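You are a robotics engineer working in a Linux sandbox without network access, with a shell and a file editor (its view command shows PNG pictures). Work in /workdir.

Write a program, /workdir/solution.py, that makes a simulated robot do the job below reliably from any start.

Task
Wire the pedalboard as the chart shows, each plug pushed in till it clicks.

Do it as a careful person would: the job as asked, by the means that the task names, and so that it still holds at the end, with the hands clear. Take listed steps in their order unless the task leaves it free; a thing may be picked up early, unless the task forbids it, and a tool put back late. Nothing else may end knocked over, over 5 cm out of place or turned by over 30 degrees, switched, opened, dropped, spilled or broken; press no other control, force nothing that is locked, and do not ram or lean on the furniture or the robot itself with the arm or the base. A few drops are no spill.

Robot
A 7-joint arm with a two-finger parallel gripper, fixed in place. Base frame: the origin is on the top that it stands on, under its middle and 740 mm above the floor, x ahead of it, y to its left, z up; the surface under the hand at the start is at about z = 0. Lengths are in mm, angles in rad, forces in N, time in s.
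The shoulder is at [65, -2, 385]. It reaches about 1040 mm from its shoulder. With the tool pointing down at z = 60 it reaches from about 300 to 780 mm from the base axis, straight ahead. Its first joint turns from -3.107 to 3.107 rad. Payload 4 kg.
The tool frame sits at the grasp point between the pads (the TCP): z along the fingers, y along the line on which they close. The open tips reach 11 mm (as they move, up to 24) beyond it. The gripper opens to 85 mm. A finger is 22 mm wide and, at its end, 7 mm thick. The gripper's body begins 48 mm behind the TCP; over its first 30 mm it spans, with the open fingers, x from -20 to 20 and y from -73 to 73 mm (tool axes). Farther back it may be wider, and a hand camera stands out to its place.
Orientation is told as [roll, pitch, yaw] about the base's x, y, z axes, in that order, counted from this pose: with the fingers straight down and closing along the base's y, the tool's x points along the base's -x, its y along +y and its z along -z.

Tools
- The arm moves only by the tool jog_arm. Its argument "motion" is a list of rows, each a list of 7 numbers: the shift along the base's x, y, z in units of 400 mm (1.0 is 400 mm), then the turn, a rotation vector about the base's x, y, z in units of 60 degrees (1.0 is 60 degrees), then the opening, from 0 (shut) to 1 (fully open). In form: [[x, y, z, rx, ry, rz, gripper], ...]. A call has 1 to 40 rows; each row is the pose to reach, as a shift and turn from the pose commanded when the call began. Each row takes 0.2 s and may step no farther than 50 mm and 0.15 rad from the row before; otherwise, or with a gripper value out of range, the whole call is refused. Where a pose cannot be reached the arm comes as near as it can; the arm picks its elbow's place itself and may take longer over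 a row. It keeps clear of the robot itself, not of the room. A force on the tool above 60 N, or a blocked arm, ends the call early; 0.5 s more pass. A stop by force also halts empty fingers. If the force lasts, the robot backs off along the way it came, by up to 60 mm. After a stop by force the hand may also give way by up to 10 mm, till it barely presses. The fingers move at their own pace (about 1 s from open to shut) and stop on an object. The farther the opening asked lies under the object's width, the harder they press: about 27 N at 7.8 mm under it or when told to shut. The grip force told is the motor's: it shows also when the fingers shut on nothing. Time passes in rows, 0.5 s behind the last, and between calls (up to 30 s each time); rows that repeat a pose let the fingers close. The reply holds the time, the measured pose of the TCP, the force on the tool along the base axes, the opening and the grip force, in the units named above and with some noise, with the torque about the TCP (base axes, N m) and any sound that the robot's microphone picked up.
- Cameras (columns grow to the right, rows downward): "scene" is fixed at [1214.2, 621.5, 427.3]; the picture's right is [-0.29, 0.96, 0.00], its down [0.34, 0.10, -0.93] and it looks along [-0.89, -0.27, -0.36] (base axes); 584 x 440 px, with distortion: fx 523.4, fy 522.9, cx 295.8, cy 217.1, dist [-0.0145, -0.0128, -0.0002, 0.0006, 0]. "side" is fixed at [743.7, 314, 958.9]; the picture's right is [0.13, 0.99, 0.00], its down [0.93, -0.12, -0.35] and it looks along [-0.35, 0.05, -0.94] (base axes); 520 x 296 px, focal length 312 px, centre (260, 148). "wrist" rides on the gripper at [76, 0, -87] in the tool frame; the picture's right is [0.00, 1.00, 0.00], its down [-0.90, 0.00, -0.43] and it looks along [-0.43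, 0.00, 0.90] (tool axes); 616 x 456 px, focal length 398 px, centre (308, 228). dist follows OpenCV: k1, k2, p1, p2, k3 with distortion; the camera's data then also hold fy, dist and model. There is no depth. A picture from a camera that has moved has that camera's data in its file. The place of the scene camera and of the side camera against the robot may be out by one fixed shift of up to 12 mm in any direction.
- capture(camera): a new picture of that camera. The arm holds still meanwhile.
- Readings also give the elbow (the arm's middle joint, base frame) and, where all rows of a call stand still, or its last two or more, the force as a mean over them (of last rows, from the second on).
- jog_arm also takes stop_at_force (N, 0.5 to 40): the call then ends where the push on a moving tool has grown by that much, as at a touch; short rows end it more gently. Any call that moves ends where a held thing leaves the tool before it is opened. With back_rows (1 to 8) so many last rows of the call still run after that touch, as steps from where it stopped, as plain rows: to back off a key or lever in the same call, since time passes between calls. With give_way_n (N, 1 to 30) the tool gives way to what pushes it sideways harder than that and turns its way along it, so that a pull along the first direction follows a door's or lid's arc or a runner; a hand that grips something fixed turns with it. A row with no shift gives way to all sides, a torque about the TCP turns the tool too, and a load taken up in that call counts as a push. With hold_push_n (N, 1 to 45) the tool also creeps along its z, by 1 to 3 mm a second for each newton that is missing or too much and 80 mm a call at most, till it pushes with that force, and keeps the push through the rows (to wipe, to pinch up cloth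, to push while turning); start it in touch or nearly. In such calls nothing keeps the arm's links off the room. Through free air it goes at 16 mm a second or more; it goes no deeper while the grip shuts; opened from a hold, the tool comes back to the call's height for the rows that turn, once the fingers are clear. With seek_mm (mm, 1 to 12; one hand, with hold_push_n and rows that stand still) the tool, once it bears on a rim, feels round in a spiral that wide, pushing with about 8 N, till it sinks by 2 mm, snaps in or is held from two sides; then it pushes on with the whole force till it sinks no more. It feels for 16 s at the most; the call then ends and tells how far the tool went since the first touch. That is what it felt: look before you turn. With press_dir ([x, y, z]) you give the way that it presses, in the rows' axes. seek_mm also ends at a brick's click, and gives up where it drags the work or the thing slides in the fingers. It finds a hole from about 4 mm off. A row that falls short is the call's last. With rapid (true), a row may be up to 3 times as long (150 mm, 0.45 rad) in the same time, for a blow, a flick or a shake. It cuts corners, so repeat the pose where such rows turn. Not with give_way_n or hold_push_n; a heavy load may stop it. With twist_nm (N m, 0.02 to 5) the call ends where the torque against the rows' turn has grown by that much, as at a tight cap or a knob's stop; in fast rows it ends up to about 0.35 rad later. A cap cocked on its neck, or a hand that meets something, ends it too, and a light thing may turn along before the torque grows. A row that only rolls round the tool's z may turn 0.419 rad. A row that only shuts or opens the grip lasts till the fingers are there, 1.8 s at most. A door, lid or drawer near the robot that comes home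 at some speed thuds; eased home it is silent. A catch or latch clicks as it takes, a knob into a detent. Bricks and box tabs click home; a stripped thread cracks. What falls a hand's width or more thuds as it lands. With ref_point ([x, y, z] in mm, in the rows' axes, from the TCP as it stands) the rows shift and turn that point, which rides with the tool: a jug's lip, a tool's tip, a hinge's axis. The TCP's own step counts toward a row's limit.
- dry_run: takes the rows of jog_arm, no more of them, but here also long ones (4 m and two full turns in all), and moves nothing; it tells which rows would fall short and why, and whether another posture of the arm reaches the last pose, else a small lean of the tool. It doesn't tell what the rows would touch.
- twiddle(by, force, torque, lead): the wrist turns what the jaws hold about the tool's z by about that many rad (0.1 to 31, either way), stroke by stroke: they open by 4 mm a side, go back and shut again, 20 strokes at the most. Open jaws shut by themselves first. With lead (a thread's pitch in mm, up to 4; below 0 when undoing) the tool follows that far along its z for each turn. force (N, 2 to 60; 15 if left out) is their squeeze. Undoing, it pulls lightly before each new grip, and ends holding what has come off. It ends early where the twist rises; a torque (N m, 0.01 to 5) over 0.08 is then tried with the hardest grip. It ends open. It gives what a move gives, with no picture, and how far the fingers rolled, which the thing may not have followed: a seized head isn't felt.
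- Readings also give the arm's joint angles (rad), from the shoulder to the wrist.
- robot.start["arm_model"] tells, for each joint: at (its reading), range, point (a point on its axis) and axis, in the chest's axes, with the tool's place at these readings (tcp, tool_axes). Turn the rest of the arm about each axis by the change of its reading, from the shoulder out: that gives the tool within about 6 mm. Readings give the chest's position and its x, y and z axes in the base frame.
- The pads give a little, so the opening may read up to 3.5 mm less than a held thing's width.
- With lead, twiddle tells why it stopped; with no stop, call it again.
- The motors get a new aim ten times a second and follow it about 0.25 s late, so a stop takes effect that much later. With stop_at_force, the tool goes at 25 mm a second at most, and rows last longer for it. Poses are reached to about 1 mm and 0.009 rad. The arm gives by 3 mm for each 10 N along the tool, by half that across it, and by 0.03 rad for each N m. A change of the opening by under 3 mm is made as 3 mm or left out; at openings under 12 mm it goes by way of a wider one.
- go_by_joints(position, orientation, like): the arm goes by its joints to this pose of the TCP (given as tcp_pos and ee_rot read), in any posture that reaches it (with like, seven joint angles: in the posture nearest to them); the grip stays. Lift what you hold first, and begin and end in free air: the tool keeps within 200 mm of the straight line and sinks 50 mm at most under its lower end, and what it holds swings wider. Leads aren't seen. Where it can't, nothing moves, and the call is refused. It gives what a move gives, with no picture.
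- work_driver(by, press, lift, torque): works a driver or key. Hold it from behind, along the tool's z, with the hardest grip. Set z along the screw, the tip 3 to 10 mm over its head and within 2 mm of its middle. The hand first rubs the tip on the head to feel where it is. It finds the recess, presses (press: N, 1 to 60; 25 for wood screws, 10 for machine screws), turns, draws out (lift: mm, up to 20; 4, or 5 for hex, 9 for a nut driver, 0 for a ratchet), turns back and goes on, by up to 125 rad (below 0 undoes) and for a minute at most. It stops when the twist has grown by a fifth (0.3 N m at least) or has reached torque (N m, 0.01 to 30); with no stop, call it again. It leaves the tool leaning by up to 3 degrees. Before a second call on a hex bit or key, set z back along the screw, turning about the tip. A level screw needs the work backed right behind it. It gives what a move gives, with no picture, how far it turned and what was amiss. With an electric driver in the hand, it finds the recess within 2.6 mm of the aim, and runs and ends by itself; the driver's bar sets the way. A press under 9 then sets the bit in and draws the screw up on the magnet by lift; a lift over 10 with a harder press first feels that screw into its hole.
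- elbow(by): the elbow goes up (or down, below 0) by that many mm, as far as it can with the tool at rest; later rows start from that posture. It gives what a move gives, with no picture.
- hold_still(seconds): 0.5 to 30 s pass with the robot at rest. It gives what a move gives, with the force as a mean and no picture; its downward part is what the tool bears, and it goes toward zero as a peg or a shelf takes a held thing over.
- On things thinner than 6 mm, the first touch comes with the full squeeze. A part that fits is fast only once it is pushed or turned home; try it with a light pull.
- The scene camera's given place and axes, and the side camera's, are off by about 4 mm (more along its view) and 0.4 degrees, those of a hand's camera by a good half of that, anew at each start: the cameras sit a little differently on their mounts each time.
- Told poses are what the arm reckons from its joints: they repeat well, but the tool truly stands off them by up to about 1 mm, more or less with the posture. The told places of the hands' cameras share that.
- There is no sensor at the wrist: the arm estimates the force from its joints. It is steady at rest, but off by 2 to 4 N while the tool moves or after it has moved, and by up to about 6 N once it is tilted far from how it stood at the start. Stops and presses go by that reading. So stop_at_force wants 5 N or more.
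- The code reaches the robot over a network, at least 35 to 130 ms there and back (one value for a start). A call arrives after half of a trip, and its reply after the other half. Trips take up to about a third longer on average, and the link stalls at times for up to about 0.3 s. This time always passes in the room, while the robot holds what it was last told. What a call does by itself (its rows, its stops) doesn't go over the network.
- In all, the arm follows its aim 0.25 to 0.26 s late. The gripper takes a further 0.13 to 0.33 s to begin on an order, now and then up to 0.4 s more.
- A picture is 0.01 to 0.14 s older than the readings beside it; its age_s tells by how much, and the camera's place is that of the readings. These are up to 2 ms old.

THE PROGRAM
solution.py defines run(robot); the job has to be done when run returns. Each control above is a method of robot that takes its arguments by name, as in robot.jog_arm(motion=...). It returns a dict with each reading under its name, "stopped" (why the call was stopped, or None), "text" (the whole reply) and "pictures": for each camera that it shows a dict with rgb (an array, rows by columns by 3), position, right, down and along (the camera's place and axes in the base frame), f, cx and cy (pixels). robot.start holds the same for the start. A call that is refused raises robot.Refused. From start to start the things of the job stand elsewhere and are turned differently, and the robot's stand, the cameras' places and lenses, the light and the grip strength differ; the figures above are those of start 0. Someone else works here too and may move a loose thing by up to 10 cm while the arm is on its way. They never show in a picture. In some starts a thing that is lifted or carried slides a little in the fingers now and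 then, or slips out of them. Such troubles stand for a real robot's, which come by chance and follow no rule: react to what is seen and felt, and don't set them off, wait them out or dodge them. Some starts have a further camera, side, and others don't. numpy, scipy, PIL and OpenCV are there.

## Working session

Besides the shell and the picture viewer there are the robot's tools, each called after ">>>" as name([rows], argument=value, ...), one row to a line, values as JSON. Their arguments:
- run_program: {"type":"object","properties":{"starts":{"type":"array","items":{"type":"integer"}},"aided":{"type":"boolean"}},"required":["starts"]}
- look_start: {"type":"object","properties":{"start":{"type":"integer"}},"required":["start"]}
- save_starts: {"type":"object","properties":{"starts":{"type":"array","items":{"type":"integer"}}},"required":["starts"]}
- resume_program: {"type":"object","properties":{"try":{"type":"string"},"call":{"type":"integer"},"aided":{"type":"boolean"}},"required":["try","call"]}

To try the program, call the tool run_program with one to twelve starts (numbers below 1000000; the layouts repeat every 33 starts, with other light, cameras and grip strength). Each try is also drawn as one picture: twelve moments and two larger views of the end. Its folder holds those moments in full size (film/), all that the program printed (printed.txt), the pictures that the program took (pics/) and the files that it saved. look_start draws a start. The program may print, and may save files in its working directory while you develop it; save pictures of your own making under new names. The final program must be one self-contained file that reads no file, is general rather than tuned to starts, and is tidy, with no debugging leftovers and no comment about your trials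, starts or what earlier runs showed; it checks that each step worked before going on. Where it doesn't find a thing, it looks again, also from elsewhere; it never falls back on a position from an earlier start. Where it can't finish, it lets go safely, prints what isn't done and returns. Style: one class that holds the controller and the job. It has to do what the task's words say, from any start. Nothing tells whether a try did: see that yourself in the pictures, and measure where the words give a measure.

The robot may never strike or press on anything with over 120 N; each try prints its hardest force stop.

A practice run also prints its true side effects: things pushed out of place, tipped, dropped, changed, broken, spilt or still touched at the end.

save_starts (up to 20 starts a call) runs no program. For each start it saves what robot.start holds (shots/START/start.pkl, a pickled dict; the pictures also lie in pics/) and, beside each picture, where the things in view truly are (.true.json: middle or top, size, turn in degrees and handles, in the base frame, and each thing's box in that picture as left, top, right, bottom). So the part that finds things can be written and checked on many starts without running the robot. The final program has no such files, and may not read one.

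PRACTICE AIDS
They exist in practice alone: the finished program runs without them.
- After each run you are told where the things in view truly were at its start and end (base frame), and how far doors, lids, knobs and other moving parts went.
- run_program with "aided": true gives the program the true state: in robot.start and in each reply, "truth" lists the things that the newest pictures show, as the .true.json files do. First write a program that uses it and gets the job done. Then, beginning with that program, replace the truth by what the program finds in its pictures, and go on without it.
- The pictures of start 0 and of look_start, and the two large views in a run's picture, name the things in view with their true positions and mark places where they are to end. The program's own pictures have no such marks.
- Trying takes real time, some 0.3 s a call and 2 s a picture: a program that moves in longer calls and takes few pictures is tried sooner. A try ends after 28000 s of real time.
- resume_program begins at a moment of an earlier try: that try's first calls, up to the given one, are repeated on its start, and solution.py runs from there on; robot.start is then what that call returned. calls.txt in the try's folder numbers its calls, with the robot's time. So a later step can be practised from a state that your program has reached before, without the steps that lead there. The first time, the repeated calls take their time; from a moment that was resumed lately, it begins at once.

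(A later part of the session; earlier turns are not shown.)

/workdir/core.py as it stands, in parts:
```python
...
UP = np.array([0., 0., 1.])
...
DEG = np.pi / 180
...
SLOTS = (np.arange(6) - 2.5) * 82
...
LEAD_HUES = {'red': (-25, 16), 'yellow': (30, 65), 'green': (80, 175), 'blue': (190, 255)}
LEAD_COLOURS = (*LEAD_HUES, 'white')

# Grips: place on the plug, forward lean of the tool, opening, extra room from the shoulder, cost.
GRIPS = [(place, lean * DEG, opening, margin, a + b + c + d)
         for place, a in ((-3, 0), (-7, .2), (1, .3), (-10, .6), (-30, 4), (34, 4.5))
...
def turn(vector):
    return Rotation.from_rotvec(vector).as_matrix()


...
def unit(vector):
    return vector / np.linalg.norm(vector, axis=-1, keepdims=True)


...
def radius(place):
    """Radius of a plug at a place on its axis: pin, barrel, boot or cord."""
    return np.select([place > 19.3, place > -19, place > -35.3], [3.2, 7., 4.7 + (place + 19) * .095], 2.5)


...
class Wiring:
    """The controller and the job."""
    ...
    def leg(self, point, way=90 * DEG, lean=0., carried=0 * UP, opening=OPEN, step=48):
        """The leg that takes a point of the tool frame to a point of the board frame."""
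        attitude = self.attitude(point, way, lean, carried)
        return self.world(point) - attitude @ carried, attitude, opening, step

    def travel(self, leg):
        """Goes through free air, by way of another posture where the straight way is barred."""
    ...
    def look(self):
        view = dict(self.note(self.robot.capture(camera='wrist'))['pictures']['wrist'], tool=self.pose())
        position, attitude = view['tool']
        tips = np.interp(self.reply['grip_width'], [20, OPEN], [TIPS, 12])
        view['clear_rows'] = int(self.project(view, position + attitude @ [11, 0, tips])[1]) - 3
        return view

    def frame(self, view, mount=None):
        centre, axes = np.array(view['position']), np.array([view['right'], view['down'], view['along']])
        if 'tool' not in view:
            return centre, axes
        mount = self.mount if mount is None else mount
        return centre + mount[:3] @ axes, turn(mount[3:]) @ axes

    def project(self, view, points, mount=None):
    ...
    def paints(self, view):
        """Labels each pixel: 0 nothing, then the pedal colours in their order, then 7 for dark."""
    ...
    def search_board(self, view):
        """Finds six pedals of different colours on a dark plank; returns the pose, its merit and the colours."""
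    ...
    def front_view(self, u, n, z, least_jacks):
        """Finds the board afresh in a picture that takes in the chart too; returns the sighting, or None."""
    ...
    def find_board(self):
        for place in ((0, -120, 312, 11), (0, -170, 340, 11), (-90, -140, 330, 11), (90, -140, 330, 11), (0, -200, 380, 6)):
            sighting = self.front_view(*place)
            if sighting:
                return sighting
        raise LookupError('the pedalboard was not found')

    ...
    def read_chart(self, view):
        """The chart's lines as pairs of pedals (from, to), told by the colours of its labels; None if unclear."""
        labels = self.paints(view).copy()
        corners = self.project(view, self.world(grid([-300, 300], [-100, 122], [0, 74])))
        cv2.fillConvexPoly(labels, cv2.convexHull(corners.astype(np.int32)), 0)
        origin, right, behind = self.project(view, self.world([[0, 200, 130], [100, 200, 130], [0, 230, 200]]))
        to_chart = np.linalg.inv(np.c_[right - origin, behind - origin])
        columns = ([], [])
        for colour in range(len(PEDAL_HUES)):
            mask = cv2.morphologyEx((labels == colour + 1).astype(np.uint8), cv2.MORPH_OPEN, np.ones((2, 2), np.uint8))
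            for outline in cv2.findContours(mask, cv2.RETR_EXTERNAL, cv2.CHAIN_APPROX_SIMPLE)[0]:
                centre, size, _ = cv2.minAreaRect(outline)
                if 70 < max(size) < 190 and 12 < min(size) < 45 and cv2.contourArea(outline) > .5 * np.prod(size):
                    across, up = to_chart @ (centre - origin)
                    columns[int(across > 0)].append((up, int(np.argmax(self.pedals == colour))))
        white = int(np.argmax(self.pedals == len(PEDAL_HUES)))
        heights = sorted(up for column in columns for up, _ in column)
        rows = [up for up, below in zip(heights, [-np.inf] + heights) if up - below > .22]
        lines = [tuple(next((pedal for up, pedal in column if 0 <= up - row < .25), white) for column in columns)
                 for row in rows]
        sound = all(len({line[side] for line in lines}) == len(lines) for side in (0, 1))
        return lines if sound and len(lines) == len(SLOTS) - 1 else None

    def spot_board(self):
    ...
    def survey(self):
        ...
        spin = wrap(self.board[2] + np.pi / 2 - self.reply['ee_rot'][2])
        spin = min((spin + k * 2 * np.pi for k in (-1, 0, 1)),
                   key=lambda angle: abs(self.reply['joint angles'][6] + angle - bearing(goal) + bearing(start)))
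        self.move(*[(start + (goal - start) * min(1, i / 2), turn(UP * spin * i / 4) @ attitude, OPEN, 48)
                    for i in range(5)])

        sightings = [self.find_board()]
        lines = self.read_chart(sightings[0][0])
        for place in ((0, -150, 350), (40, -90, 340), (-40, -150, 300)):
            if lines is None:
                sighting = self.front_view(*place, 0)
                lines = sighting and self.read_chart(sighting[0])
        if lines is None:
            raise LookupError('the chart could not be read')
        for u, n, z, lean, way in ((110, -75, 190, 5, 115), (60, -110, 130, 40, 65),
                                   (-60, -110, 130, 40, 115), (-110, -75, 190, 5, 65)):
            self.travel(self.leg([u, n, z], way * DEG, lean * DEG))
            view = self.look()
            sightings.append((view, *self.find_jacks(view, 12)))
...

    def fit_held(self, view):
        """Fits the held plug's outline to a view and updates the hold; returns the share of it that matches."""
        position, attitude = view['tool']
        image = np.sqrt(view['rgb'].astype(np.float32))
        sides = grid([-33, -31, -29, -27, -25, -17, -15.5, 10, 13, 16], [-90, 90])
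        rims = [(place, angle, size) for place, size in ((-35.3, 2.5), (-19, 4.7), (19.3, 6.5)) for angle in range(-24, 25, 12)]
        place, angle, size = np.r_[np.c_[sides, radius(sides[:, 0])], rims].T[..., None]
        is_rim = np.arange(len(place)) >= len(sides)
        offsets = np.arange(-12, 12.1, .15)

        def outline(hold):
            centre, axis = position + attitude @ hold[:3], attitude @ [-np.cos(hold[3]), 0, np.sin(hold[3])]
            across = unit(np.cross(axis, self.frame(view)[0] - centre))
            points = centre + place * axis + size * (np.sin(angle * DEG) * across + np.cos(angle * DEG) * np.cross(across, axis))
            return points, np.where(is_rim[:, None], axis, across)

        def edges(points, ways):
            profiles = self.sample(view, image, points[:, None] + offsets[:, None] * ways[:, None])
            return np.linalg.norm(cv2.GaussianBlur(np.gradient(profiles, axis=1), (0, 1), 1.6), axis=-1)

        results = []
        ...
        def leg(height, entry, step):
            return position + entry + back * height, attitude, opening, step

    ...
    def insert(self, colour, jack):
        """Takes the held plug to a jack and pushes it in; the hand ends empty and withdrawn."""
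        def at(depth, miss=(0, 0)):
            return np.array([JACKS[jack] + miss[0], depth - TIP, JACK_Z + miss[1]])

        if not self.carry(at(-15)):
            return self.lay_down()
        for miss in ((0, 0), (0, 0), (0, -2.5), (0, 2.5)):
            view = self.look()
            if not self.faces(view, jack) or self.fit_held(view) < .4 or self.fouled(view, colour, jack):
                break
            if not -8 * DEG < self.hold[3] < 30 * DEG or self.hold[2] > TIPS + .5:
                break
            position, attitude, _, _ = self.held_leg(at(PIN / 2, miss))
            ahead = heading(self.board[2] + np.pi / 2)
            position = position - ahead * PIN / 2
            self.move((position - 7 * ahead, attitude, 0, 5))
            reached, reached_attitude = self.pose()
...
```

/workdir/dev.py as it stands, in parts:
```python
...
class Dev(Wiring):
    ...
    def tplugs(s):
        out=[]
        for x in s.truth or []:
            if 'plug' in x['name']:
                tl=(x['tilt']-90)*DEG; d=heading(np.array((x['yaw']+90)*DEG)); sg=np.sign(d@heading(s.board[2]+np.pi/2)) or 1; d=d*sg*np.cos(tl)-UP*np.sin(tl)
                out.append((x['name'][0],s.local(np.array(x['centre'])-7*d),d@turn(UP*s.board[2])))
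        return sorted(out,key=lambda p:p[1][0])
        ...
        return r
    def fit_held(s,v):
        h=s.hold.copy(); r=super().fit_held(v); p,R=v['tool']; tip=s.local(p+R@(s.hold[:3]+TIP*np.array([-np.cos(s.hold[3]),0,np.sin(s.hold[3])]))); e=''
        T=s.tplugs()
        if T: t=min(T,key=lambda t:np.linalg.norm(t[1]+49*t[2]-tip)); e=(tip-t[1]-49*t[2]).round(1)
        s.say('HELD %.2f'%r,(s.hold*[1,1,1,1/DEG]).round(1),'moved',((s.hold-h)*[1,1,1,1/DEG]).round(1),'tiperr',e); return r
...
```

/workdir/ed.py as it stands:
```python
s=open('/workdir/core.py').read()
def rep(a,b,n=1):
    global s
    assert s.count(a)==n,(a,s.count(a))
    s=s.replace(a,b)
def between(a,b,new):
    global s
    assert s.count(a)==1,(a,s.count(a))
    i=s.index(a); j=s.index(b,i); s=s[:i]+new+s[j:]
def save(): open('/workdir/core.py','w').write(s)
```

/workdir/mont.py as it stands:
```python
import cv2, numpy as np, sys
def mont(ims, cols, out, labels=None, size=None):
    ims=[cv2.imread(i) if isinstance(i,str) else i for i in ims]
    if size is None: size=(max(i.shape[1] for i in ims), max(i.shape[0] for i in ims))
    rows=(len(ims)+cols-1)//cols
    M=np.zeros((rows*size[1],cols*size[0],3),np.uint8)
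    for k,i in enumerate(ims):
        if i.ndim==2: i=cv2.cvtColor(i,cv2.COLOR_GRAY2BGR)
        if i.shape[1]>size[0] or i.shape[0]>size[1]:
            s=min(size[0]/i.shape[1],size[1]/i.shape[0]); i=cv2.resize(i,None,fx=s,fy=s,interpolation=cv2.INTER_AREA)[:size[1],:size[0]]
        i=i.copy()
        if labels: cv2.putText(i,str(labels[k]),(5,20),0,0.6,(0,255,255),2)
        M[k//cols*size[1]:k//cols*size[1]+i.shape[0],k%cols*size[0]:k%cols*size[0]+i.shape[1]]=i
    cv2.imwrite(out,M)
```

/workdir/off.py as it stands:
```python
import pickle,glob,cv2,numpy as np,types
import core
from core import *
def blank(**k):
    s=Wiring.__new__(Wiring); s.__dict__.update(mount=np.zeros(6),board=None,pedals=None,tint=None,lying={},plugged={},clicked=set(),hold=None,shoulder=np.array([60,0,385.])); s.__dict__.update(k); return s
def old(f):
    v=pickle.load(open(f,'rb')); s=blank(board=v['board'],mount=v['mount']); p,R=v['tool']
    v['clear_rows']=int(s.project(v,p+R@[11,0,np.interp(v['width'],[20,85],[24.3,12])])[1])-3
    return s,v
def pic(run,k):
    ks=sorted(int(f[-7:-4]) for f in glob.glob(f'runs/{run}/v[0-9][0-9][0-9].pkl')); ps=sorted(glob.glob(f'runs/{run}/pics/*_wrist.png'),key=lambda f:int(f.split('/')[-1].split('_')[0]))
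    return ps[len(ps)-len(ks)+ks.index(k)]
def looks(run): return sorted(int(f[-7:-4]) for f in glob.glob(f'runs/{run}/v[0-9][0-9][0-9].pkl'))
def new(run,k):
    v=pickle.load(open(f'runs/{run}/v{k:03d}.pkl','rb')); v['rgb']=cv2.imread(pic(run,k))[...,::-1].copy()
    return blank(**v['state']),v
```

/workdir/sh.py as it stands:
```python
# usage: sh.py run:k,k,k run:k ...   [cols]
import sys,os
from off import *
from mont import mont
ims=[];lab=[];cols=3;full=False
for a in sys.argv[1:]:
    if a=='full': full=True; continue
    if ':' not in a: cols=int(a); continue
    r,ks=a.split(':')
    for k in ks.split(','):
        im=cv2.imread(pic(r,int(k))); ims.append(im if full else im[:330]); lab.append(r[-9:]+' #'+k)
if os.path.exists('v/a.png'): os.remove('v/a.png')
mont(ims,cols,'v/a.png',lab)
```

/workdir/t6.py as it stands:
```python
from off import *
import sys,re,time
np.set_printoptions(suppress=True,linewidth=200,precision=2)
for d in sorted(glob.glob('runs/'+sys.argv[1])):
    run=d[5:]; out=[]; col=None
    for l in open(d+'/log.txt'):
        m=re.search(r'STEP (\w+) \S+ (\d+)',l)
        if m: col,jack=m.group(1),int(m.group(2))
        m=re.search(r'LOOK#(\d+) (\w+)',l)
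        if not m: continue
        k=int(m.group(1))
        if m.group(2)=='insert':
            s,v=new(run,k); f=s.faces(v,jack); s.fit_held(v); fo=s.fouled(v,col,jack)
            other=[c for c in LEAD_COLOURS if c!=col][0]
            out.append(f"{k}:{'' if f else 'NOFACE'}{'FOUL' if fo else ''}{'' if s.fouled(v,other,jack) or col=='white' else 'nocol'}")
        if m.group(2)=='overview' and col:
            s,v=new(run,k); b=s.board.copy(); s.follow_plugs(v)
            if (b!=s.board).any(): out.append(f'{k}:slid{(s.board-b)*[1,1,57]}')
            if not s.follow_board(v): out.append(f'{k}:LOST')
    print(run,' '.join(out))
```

View /workdir/v/a.png

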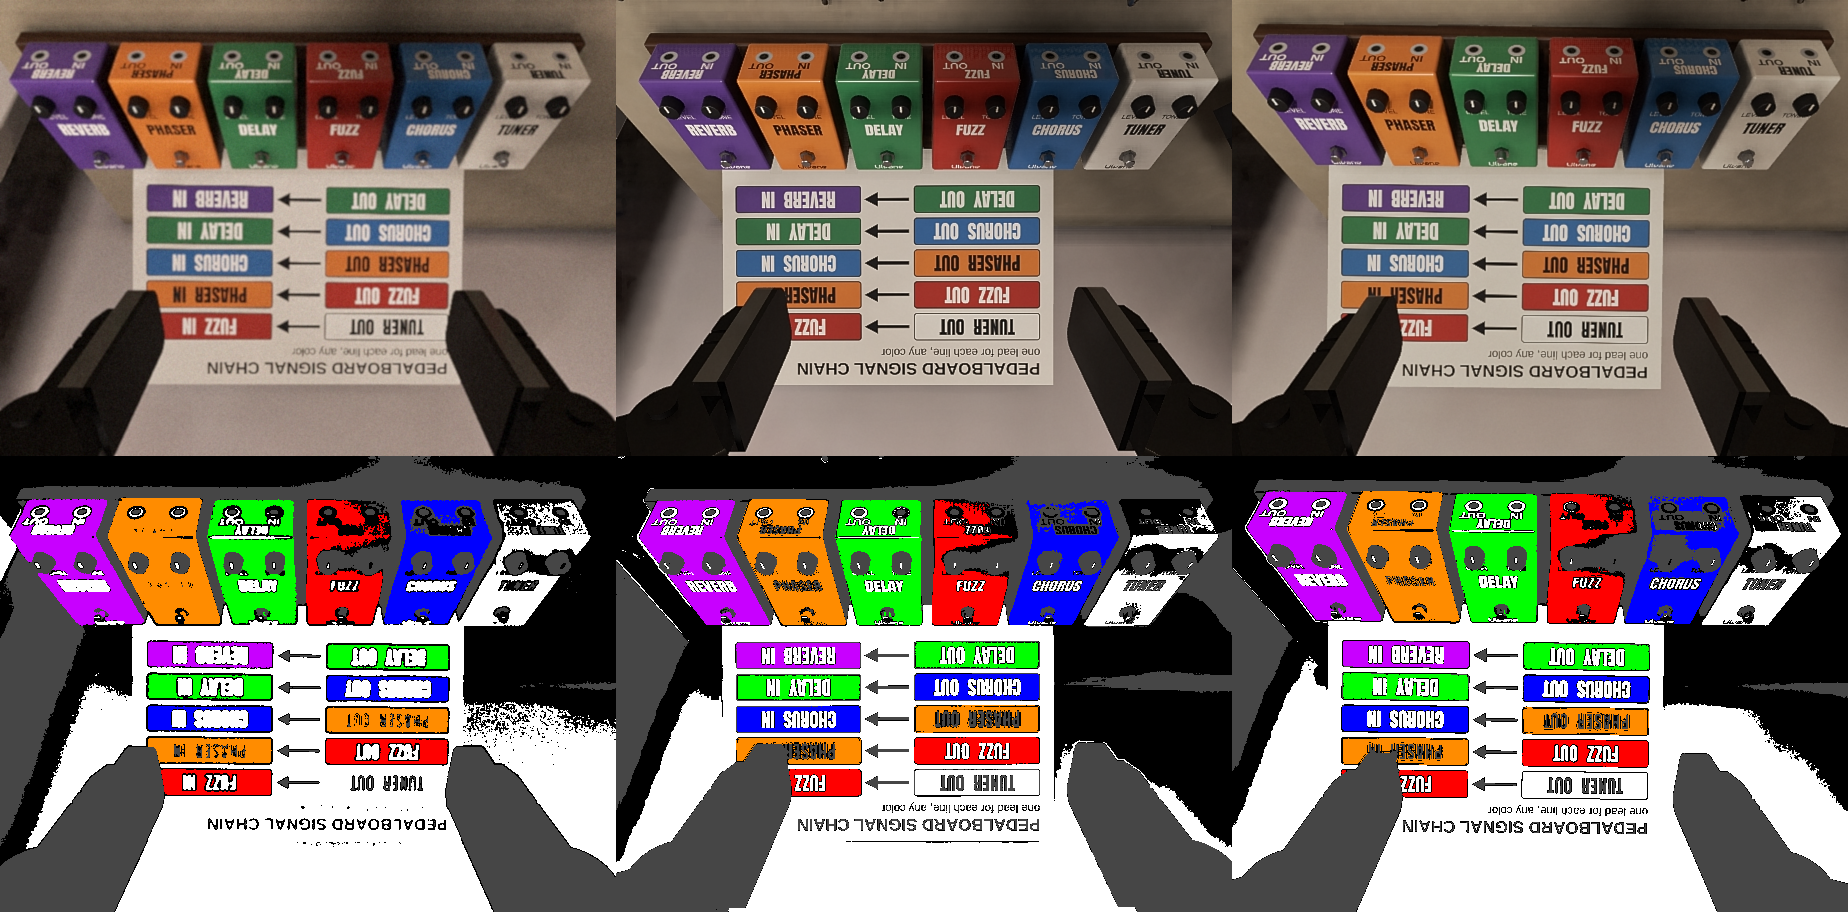

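```bash
cd /workdir && python - <<'E'
from ed import *
rep('''            mask = cv2.morphologyEx((labels == colour + 1).astype(np.uint8), cv2.MORPH_OPEN, np.ones((2, 2), np.uint8))
''','''            mask = (labels == colour + 1).astype(np.uint8)
            for operation, size in ((cv2.MORPH_OPEN, 2), (cv2.MORPH_CLOSE, 15), (cv2.MORPH_OPEN, 7)):
                mask = cv2.morphologyEx(mask, operation, np.ones((size, size), np.uint8))
''')
rep("if 70 < max(size) < 190 and 12 < min(size) < 45 and","if 60 < max(size) < 220 and 12 < min(size) < 50 and")
rep('''        sound = all(len({line[side] for line in lines}) == len(lines) for side in (0, 1))
        return lines if sound and len(lines) == len(SLOTS) - 1 else None
''','''        chain = list({source for source, _ in lines} - {sink for _, sink in lines})
        for _ in lines:
            chain += [sink for source, sink in lines if [source] == chain[-1:]]
        return lines if sorted(chain) == list(range(len(SLOTS))) and len(lines) == len(SLOTS) - 1 else None
''')
between("        for place in ((0, -150, 350), (40, -90, 340)","        if lines is None:\n            raise",'''        for place in ((0, -110, 312), (60, -130, 330), (-60, -130, 330), (0, -70, 300)):
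            if lines is None:
                self.travel(self.leg(place, lean=49 * DEG))
                lines = self.read_chart(self.look())
''')
rep("""            sighting = self.front_view(*place)
            if sighting""","""            sighting = self.front_view(*place)
            if sighting""")
save()
E
cat > t9.py <<'E'
from off import *
import sys
for d in sorted(glob.glob('runs/01[3-9]*')+glob.glob('runs/0[2-9]*')):
    run=d[5:]; o=[]
    for k in looks(run)[:4]:
        s,v=new(run,k)
        if v['who'] not in('front_view',) : continue
        s.board,m,s.pedals=s.search_board(v); r=s.read_chart(v); o.append('None' if r is None else 'ok' if sorted(r)==[(0,2),(1,3),(2,4),(3,5),(4,1)] else str(r))
    if o: print(run[4:],*o,end=' | ')
E
python t9.py
cat > t10.py <<'E'
from off import *
import sys,re
from mont import mont
np.set_printoptions(suppress=True,linewidth=200,precision=1)
ims=[];lab=[]
for a in sys.argv[1:]:
    run,k=a.split(':'); s,v=new(run,int(k)); h0=s.hold.copy(); m=s.fit_held(v); im=cv2.resize(v['rgb'][180:440,230:390,::-1],None,fx=2.5,fy=2.5,interpolation=cv2.INTER_CUBIC)
    p,R=v['tool']
    for hold,col in ((h0,(255,255,0)),(s.hold,(255,0,255))):
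        c,ax=p+R@hold[:3],R@[-np.cos(hold[3]),0,np.sin(hold[3])]; ac=unit(np.cross(ax,s.frame(v)[0]-c)); fa=np.cross(ac,ax)
        P=[c+pl*ax+sd*float(radius(np.array(pl)))*ac for pl in (-35,-30,-25,-18,-10,0,10,18,30,40,48) for sd in(-1,1)]+[c+pl*ax+sz*(np.sin(t)*ac+np.cos(t)*fa) for pl,sz in((-35.3,2.5),(-19,4.7),(19.3,6.5),(49,0)) for t in(-.4,0,.4)]
        for x,y in s.project(v,np.array(P)): cv2.circle(im,(int(((x-230+.5)*2.5-.5)*16),int(((y-180+.5)*2.5-.5)*16)),20,col,-1,cv2.LINE_AA,4)
    ims.append(im); lab.append(a[9:]+' %.2f'%m); print(a,h0*[1,1,1,57.3],s.hold*[1,1,1,57.3])
mont(ims,len(ims),'v/a.png',lab)
E
for r in 016_start10 016_start28 016_start18 016_start20; do grep -E "LOOK.*insert" runs/$r/log.txt | tr -d '\n' | sed 's/LOOK#//g;s/insert//g;s/  */ /g'; echo; done
```

```text
start0 None | start14 None | start27 None | start3 None None | start0 None | start10 None | start11 None | start18 None | start20 None | start22 None | start24 None None | start28 None | start30 None None None None | start32 None | start6 None | start8 None |  60 65 70 75 94 99 104 109 128 150 155 160 165 185 204 224 245 266 303 326 348 
 26 46 51 70 89 109 129 149 169 190 215 
 60 82 119 139 160 180 201 239 260 285 
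 60 82 101 121 141 163 183 202 223 244 
```

```bash
cd /workdir && sed -n '/def read_chart/,/def spot_board/p' core.py; python t10.py 016_start10:60 016_start10:150 016_start28:46 016_start18:160
```

```text
    def read_chart(self, view):
        """The chart's lines as pairs of pedals (from, to), told by the colours of its labels; None if unclear."""
        labels = self.paints(view).copy()
        corners = self.project(view, self.world(grid([-300, 300], [-100, 122], [0, 74])))
        cv2.fillConvexPoly(labels, cv2.convexHull(corners.astype(np.int32)), 0)
        origin, right, behind = self.project(view, self.world([[0, 200, 130], [100, 200, 130], [0, 230, 200]]))
        to_chart = np.linalg.inv(np.c_[right - origin, behind - origin])
        columns = ([], [])
        for colour in range(len(PEDAL_HUES)):
            mask = (labels == colour + 1).astype(np.uint8)
            for operation, size in ((cv2.MORPH_OPEN, 2), (cv2.MORPH_CLOSE, 15), (cv2.MORPH_OPEN, 7)):
                mask = cv2.morphologyEx(mask, operation, np.ones((size, size), np.uint8))
            for outline in cv2.findContours(mask, cv2.RETR_EXTERNAL, cv2.CHAIN_APPROX_SIMPLE)[0]:
                centre, size, _ = cv2.minAreaRect(outline)
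                if 60 < max(size) < 220 and 12 < min(size) < 50 and cv2.contourArea(outline) > .5 * np.prod(size):
                    across, up = to_chart @ (centre - origin)
                    columns[int(across > 0)].append((up, int(np.argmax(self.pedals == colour))))
        white = int(np.argmax(self.pedals == len(PEDAL_HUES)))
        heights = sorted(up for column in columns for up, _ in column)
        rows = [up for up, below in zip(heights, [-np.inf] + heights) if up - below > .22]
        lines = [tuple(next((pedal for up, pedal in column if 0 <= up - row < .25), white) for column in columns)
                 for row in rows]
        chain = list({source for source, _ in lines} - {sink for _, sink in lines})
        for _ in lines:
            chain += [sink for source, sink in lines if [source] == chain[-1:]]
        return lines if sorted(chain) == list(range(len(SLOTS))) and len(lines) == len(SLOTS) - 1 else None

    def spot_board(self):
016_start10:60 [-3.1 -0.  20.  10.2] [-4.4  0.2 15.3  3.7]
016_start10:150 [-2.1 -0.  18.4 10.4] [-3.3  0.3 12.4 15.8]
016_start28:46 [-2.8 -0.  18.7 10.3] [-4.   1.3 13.  14.8]
016_start18:160 [-2.9 -0.  20.2 10.2] [-2.9  0.4 19.4 10.6]
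```

View /workdir/v/a.png

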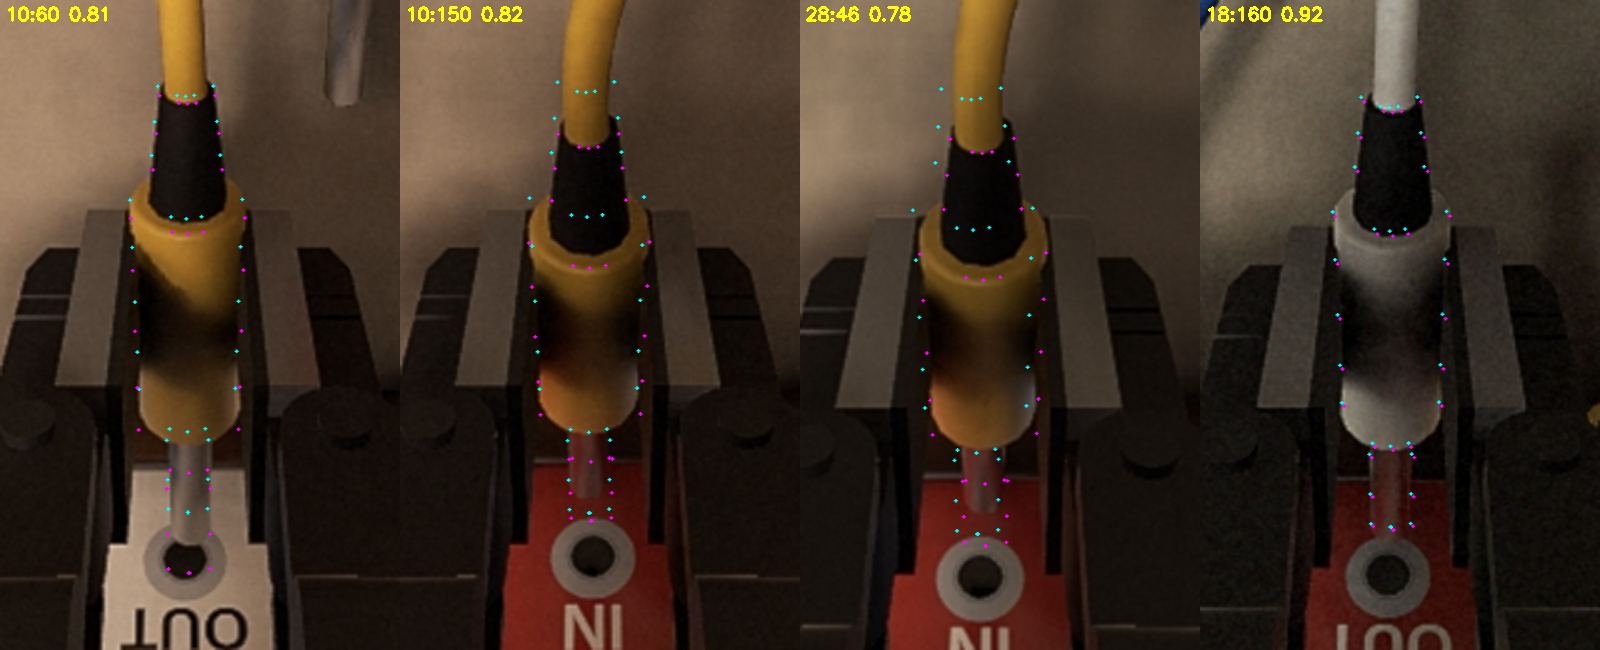

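```bash
cd /workdir && python - <<'E'
from off import *
s,v=new('016_start0',looks('016_start0')[0]); s.board,m,s.pedals=s.search_board(v)
lab=s.paints(v); print(s.pedals,m,s.read_chart(v))
mask=(lab==2).astype(np.uint8)
for op,size in ((cv2.MORPH_OPEN,2),(cv2.MORPH_CLOSE,15),(cv2.MORPH_OPEN,7)):
    mask=cv2.morphologyEx(mask,op,np.ones((size,size),np.uint8)); print([np.round(cv2.minAreaRect(o)[1]) for o in cv2.findContours(mask,0,2)[0] if len(o)>3][:12])
s,v=new('016_start10',60); print([t for t in v['truth'] if 'yellow patch plug' in t['name']])
E
```

```text
[5 3 0 2 1 4] 8.857142857142858 None
[array([ 25., 121.]), array([118.,  25.]), array([140.,  96.])]
[array([ 25., 121.]), array([118.,  25.]), array([140.,  96.])]
[array([ 25., 119.]), array([22., 24.]), array([22., 19.]), array([23., 25.]), array([140.,  95.])]
[{'name': 'yellow patch plug', 'centre': [241.0, 385.0, 45.0], 'size': [14.0, 14.0, 84.0], 'yaw': -133.0, 'tilt': 94, 'foot_top_z': [35.0, 56.0]}, {'name': 'yellow patch plug', 'centre': [336.0, 424.0, 9.0], 'size': [14.0, 14.0, 84.0], 'yaw': 173.0, 'tilt': 83, 'foot_top_z': [-6.0, 24.0]}]
```

```bash
cd /workdir && python - <<'E'
from ed import *
rep('''            mask = (labels == colour + 1).astype(np.uint8)
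            for operation, size in ((cv2.MORPH_OPEN, 2), (cv2.MORPH_CLOSE, 15), (cv2.MORPH_OPEN, 7)):
''','''            mask = (labels == colour + 1).astype(np.uint8)
            for operation, size in ((cv2.MORPH_OPEN, 2), (cv2.MORPH_CLOSE, 25), (cv2.MORPH_OPEN, 3)):
''')
save()
E
python t9.py; echo
cat > t11.py <<'E'
from off import *
import sys,re,os,importlib
np.set_printoptions(suppress=True,linewidth=200,precision=1)
cases=[]
for d in sorted(sum([glob.glob('runs/'+a) for a in sys.argv[1:]],[])):
    run=d[5:]; col=None; fresh=True
    if not os.path.exists(d+'/log.txt'): continue
    for l in open(d+'/log.txt'):
        m=re.search(r'STEP (\w+)',l)
        if m: col=m.group(1)
        if 'PLAN' in l: fresh=True
        m=re.search(r'LOOK#(\d+) insert',l)
        if m and fresh: cases.append((run,int(m.group(1)),col)); fresh=False
E=[]
for run,k,col in cases:
    s,v=new(run,k)
    if not v['truth']: continue
    h0=s.hold.copy(); m=s.fit_held(v,col) if Wiring.fit_held.__code__.co_argcount>2 else s.fit_held(v); p,R=v['tool']
    ax=R@[-np.cos(s.hold[3]),0,np.sin(s.hold[3])]; c=p+R@s.hold[:3]+7*ax
    T=[t for t in v['truth'] if 'plug' in t['name']]; t=min(T,key=lambda t:np.linalg.norm(t['centre']-c))
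    e=(c-t['centre'])@turn(UP*s.board[2]); up=np.degrees(np.arcsin(ax[2])); tt=t['tilt']-90
    et=up-np.sign(up)*abs(tt)
    E.append([*e,et,m,up,tt,run,k,col,s.hold[2]-h0[2]])
A=np.array([e[:5] for e in E],float); runs=np.array([e[7] for e in E])
for r in set(runs): A[runs==r,:3]-=np.median(A[runs==r,:3],0)
print(len(A),'rms',A[:,:4].std(0),'match min',np.sort(A[:,4])[:8].round(2)*100)
for a,e in zip(A,E):
    if abs(a[2])>1.8 or abs(a[3])>2.5 or abs(a[1])>2 or a[4]<.6 or abs(e[6])>4: print(e[7][4:],e[8],e[9],a[:4],'m %.2f up %.1f true %d dz %.1f'%(a[4],e[5],e[6],e[10]))
E
python t11.py '013_*' '016_*'
```

```text
start0 ok | start14 ok | start27 ok | start3 None ok | start0 ok | start10 ok | start11 ok | start18 ok | start20 ok | start22 ok | start24 ok ok | start28 ok | start30 ok [(0, 5), (1, 3), (4, 1), (2, 4), (0, 2)] ok ok | start32 ok | start6 ok | start8 ok | 
151 rms [0.3 0.7 0.9 0.8] match min [75. 78. 79. 79. 80. 81. 81. 81.]
start14 260 red [ 0.5  0.  -0.1  0.8] m 0.80 up -4.2 true -5 dz -0.6
start27 173 red [-0.2 -0.9 -0.  -0.6] m 0.94 up 4.4 true 5 dz -0.1
start10 60 yellow [ 0.3 -0.6  4.2  3.3] m 0.81 up 7.3 true 4 dz -4.6
start10 94 yellow [ 0.3 -0.2  3.   2.5] m 0.85 up 3.5 true 1 dz -3.1
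start10 150 yellow [-0.4 -0.4  4.3  2.8] m 0.82 up -4.2 true -7 dz -6.0
start11 202 green [-0.1 -0.5  0.2 -0.5] m 0.85 up -6.5 true -6 dz -4.9
start18 139 blue [ 0.   0.1  0.2 -0. ] m 0.86 up -7.0 true -7 dz -3.5
start20 202 green [ 0.5 -2.5  1.6  1. ] m 0.83 up -0.0 true 1 dz 0.3
start20 244 red [ 0.6 -1.   0.2  0.3] m 0.89 up -5.7 true -6 dz -2.5
start28 26 yellow [ 0.1  0.5 -0.4 -1.3] m 0.79 up 3.7 true 5 dz -1.2
start28 46 yellow [-0.5  0.1  4.3  4.6] m 0.78 up -3.4 true -8 dz -5.7
```

```bash
cd /workdir && python - <<'E'
from ed import *
rep("if [source] == chain[-1:]]","if [source] == chain[-1:]][:1]")
rep("    def fit_held(self, view):","    def fit_held(self, view, colour):")
rep("self.fit_held(view) < .4","self.fit_held(view, colour) < .4")
rep('''        offsets = np.arange(-12, 12.1, .15)
''','''        polarity = np.where(place == -19, 1, -1)
        channel = {'red': 0, 'yellow': 0, 'blue': 2}.get(colour, 1)
        offsets = np.arange(-12, 12.1, .15)
''')
rep('''            return np.linalg.norm(cv2.GaussianBlur(np.gradient(profiles, axis=1), (0, 1), 1.6), axis=-1)
''','''            slopes = cv2.GaussianBlur(np.gradient(profiles, axis=1), (0, 1), 1.6)
            return np.where(is_rim[:, None], 1.4 * (polarity * slopes[..., channel]).clip(0), np.linalg.norm(slopes, axis=-1))
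''')
save()
d=open('dev.py').read()
d=d.replace("def fit_held(s,v):","def fit_held(s,v,c):").replace("super().fit_held(v)","super().fit_held(v,c)")
d=d.replace("d=d*sg*np.cos(tl)-UP*np.sin(tl)","d=d*sg*np.cos(tl)+UP*np.sin(tl)")
open('dev.py','w').write(d)
E
sed -i 's/s.fit_held(v)/s.fit_held(v,col)/' t6.py; python t11.py '013_*' '016_*'; sed -n '/STEP green 0 10/,/LOCATE/p' runs/016_start8/log.txt | head -14 | cut -c1-230
```

```text
151 rms [0.3 0.7 0.7 0.8] match min [72. 74. 74. 75. 76. 76. 77. 78.]
start14 260 red [0.6 0.  0.  0.9] m 0.80 up -4.1 true -5 dz -0.3
start27 173 red [-0.3 -0.7 -0.1 -0.4] m 0.93 up 4.6 true 5 dz 0.1
start10 94 yellow [ 0.3 -0.5 -2.6 -2.4] m 0.75 up -3.4 true 1 dz 1.9
start10 150 yellow [-0.3 -0.1  0.2 -1. ] m 0.79 up -8.0 true -7 dz -2.0
start11 181 green [0.1 1.7 0.7 2.8] m 0.78 up 3.8 true 1 dz -0.4
start11 202 green [-0.2 -0.4  0.3 -0.4] m 0.82 up -6.4 true -6 dz -4.9
start18 139 blue [0.  0.2 0.1 0. ] m 0.85 up -7.0 true -7 dz -3.2
start20 244 red [ 0.6 -0.6  0.1  0.9] m 0.87 up -5.1 true -6 dz -2.2
start28 26 yellow [ 0.1  0.4 -3.  -4.9] m 0.76 up 0.1 true 5 dz 1.0
start28 46 yellow [-0.4 -0.6  0.4 -0.6] m 0.77 up -8.6 true -8 dz -2.6
start6 217 red [ 0.2  0.7 -3.5 -1.5] m 0.78 up -2.5 true 1 dz 2.6
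[297] STEP green 0 10 real 853
    jog#172 3  at [  92.5 -104.   232.6] err [-0.3  0.8 -0.4] 0.4 F [-1.1 -0.2  1.4] w 84.8 J [0.2, 1.1, 0.3, 0.7, -0.2, 1.4, -1.5] 
   LOOK#173 overview r(-240,-136,7;155) r(-211,-85,7;147) y(-188,-18,44;90) b(-106,-18,44;90) y(-60,-19,44;91) w(-24,-18,44;90) b(22,-19,44;90) g(58,-18,44;90) w(104,-18,44;90) g(263,-99,7;40)
   board [2, 9, 10, 11] [ 0.08 -0.26 -0.01] 
    jog#174 6  at [315.9 -65.4 139.6] err [-1.1  1.   0.2] 0.5 F [ 0.7 -0.5 -2. ] w 84.8 J [0.2, 1.4, 0.3, 0.5, -0.3, 0.6, -1.6] 
   LOOK#175 locate 
[301] LOCATE green NONE
[513] STEP green 0 10 real 1562
    jog#313 3  at [142.4 -94.1 232.8] err [-1.2 -0.2 -0.7] 0.5 F [-0.6  1.5 -0.9] w 84.8 J [0.1, 1.1, -0.0, 0.5, 0.0, 1.4, -1.6] 
   LOOK#314 overview y(-187,-18,44;91) r(-119,-35,12;124) b(-106,-18,44;91) y(-60,-19,44;92) w(-24,-18,44;90) b(22,-19,44;91) g(58,-18,44;91) w(104,-18,44;90) r(140,-18,44;89) g(263,-99,7;40)
   board [10, 11] [ 0.25 -0.06 -0.02] 
    jog#315 5  at [316.2 -66.8 139.3] err [ 0.1  0.2 -0.1] 0.2 F [ 0.3 -0.3 -1.3] w 84.8 J [0.1, 1.4, 0.0, 0.5, 0.1, 0.6, -1.7] 
   LOOK#316 locate 
[518] LOCATE green NONE
```

```bash
cd /workdir && python t10.py 016_start10:94 016_start28:26 016_start6:217 016_start11:181 2>&1 | tail -3; sed -i 's/m=s.fit_held(v)/m=s.fit_held(v,a.split(":")[2])/; s/run,k=a.split(.:.)/run,k,_=a.split(":")/' t10.py; python t10.py 016_start10:94:yellow 016_start28:26:yellow 016_start6:217:red 016_start11:181:green; cp v/a.png v/b.png; python sh.py 3 016_start8:173,175,232
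```

```text
    run,k=a.split(':'); s,v=new(run,int(k)); h0=s.hold.copy(); m=s.fit_held(v); im=cv2.resize(v['rgb'][180:440,230:390,::-1],None,fx=2.5,fy=2.5,interpolation=cv2.INTER_CUBIC)
                                                                 ~~~~~~~~~~^^^
TypeError: Wiring.fit_held() missing 1 required positional argument: 'colour'
016_start10:94:yellow [-3.  -0.  19.5 10.1] [-3.3  0.3 21.4 14.4]
016_start28:26:yellow [-2.8 -0.  19.6 10.1] [-3.2  0.5 20.6 10.6]
016_start6:217:red [-1.9  0.  19.9 10.4] [-2.4 -2.2 22.5 13.9]
016_start11:181:green [-3.2 -0.  20.6 10.4] [-4.1  0.2 20.2  7.5]Traceback (most recent call last):
  File "/workdir/sh.py", line 11, in <module>
    im=cv2.imread(pic(r,int(k))); ims.append(im if full else im[:330]); lab.append(r[-9:]+' #'+k)
                  ~~~^^^^^^^^^^
  File "/workdir/off.py", line 12, in pic
    return ps[len(ps)-len(ks)+ks.index(k)]
                              ~~~~~~~~^^^
ValueError: 232 is not in list
```

View /workdir/v/b.png

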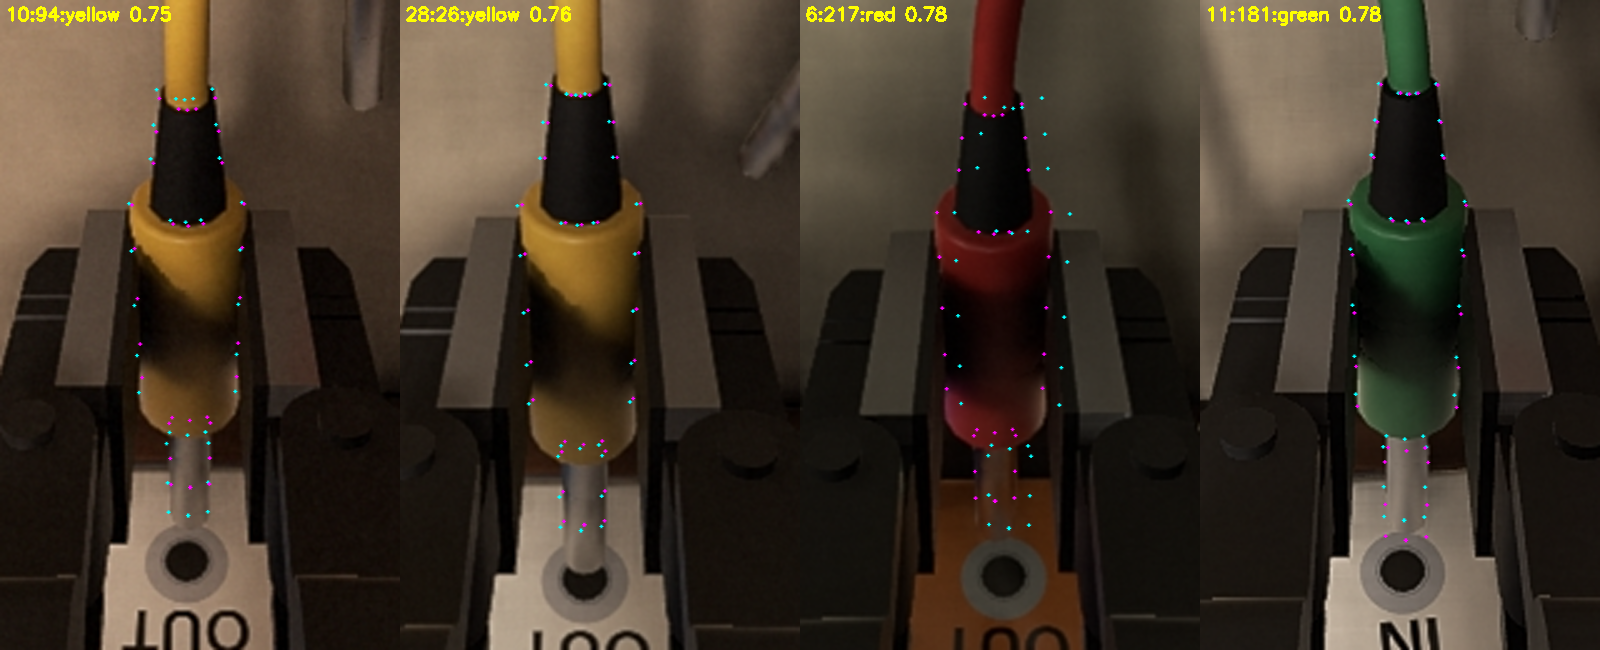

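```bash
cd /workdir && python - <<'E'
from ed import *
rep('''        channel = {'red': 0, 'yellow': 0, 'blue': 2}.get(colour, 1)
''','')
rep("1.4 * (polarity * slopes[..., channel]).clip(0)","(polarity * (slopes @ LEAD_SIGNALS[colour])).clip(0)")
rep("LEAD_COLOURS = (*LEAD_HUES, 'white')\n","""LEAD_COLOURS = (*LEAD_HUES, 'white')
LEAD_SIGNALS = {'red': (1.5, -1.1, 0), 'yellow': (.3, 1.2, -1.1), 'green': (-1.3, 1.9, 0), 'blue': (-1.1, 0, 1.6),
                'white': (.6, .6, .6)}
""")
rep('''        rims = [(place, angle, size) for place, size in ((-35.3, 2.5), (-19, 4.7), (19.3, 6.5)) for angle in range(-24, 25, 12)]
''','''        rims = [(place, angle * fan, size) for place, size, fan in ((-35.3, 2.5, 12), (-19, 4.7, 12), (19.3, 6.5, 22))
                for angle in range(-2, 3)]
''')
save()
E
python t11.py '013_*' '016_*'; grep -n "LOOK" runs/016_start8/log.txt | sed -n '44,50p' | cut -c1-40;  python sh.py 3 016_start8:173,175,231
```

```text
151 rms [0.3 0.8 0.7 0.9] match min [70. 73. 75. 75. 75. 76. 76. 77.]
start14 260 red [ 0.6  0.4 -0.1  1.7] m 0.82 up -3.3 true -5 dz 0.5
start27 173 red [-0.3 -0.5 -0.5 -0.4] m 0.90 up 4.6 true 5 dz 1.4
start10 60 yellow [ 0.3 -1.5  0.9 -2.6] m 0.79 up 1.4 true 4 dz -1.6
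start10 150 yellow [-0.3 -1.2  1.3 -1.5] m 0.79 up -8.5 true -7 dz -3.0
start11 202 green [-0.1 -0.3  0.3  0. ] m 0.87 up -6.0 true -6 dz -3.9
start18 60 yellow [-0.   1.  -1.9  0.4] m 0.83 up 1.4 true 1 dz 2.0
start18 139 blue [-0.1  0.   0.3  0.3] m 0.80 up -6.7 true -7 dz -3.0
start20 244 red [ 0.6 -0.2 -0.5  1.1] m 0.90 up -4.9 true -6 dz -0.9
start28 26 yellow [ 0.1  0.   0.2 -1.4] m 0.79 up 3.6 true 5 dz -1.4
start28 46 yellow [-0.5 -1.2  1.1 -1. ] m 0.75 up -9.0 true -8 dz -3.0
start32 60 yellow [ 0.2  1.4 -2.2  1. ] m 0.80 up 2.0 true 1 dz 2.1
start8 43 yellow [-0.2 -1.6 -2.6 -5.5] m 0.76 up -6.5 true 1 dz 0.5
274:   LOOK#199 locate 
277:   LOOK#201 overview r(-241,-137,7;1
280:   LOOK#203 locate 
284:   LOOK#205 overview r(-240,-136,7;1
287:   LOOK#207 locate 
297:   LOOK#216 insert 
312:   LOOK#226 overview y(-187,-18,44;9Traceback (most recent call last):
  File "/workdir/sh.py", line 11, in <module>
    im=cv2.imread(pic(r,int(k))); ims.append(im if full else im[:330]); lab.append(r[-9:]+' #'+k)
                  ~~~^^^^^^^^^^
  File "/workdir/off.py", line 12, in pic
    return ps[len(ps)-len(ks)+ks.index(k)]
                              ~~~~~~~~^^^
ValueError: 231 is not in list
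```

View /workdir/v/a.png

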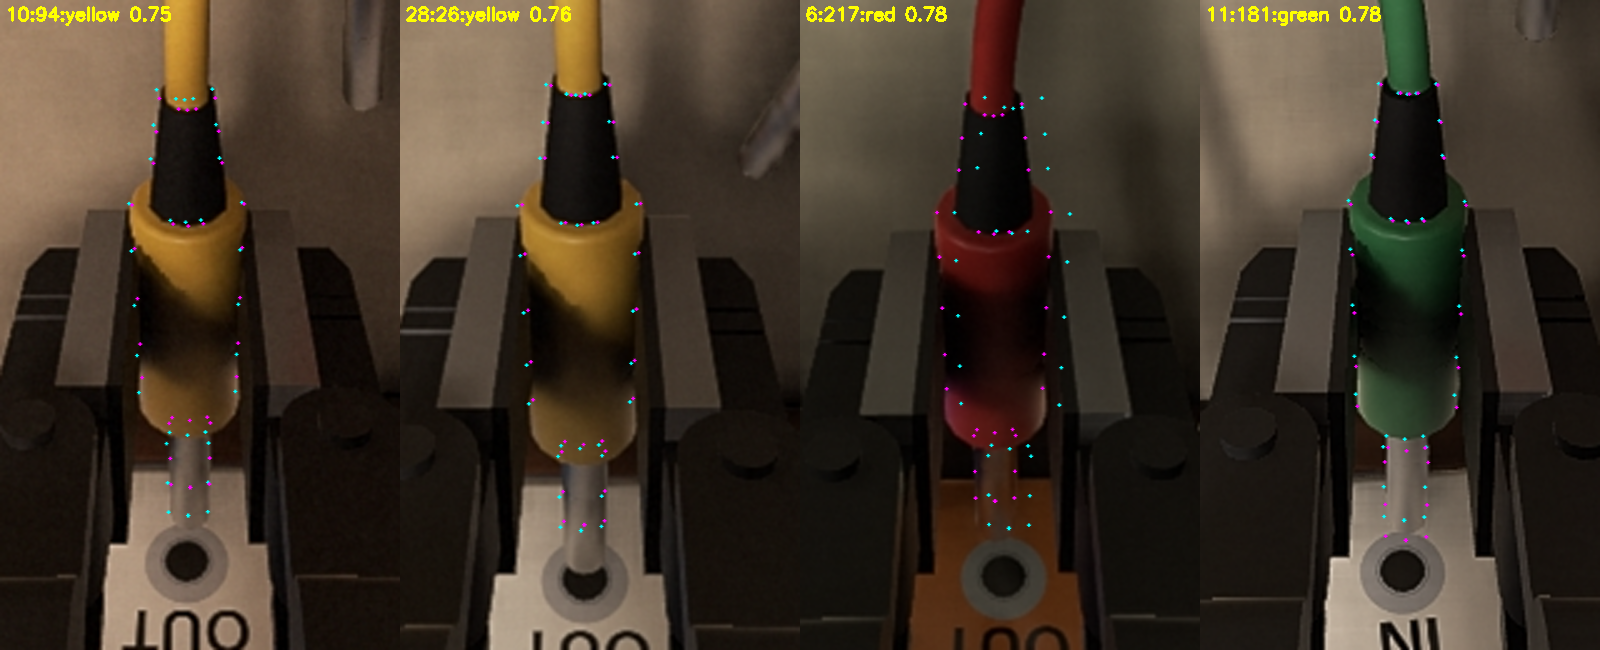

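```bash
cd /workdir && python - <<'E'
s=open('sh.py').read()
s=s.replace("ims=[];lab","if os.path.exists('v/a.png'): os.remove('v/a.png')\nims=[];lab",1).replace("        im=cv2.imread(pic(r,int(k)))","        k=str(min(looks(r),key=lambda x:abs(x-int(k)))); im=cv2.imread(pic(r,int(k)))")
open('sh.py','w').write(s)
E
python t10.py 016_start8:43:yellow 016_start32:60:yellow 016_start10:60:yellow && python -c "
import cv2; i=cv2.imread('v/a.png'); cv2.imwrite('v/b.png',i[:600])"; python sh.py 3 016_start8:173,175,230
```

```text
016_start8:43:yellow [-2.5  0.  20.3  9.9] [ 0.4 -1.3 20.8 17.1]
016_start32:60:yellow [-3.3  0.  20.  10.1] [-5.5  1.1 22.1  8.6]
016_start10:60:yellow [-3.1 -0.  20.  10.2] [-3.7  0.2 18.3  9.6]
```

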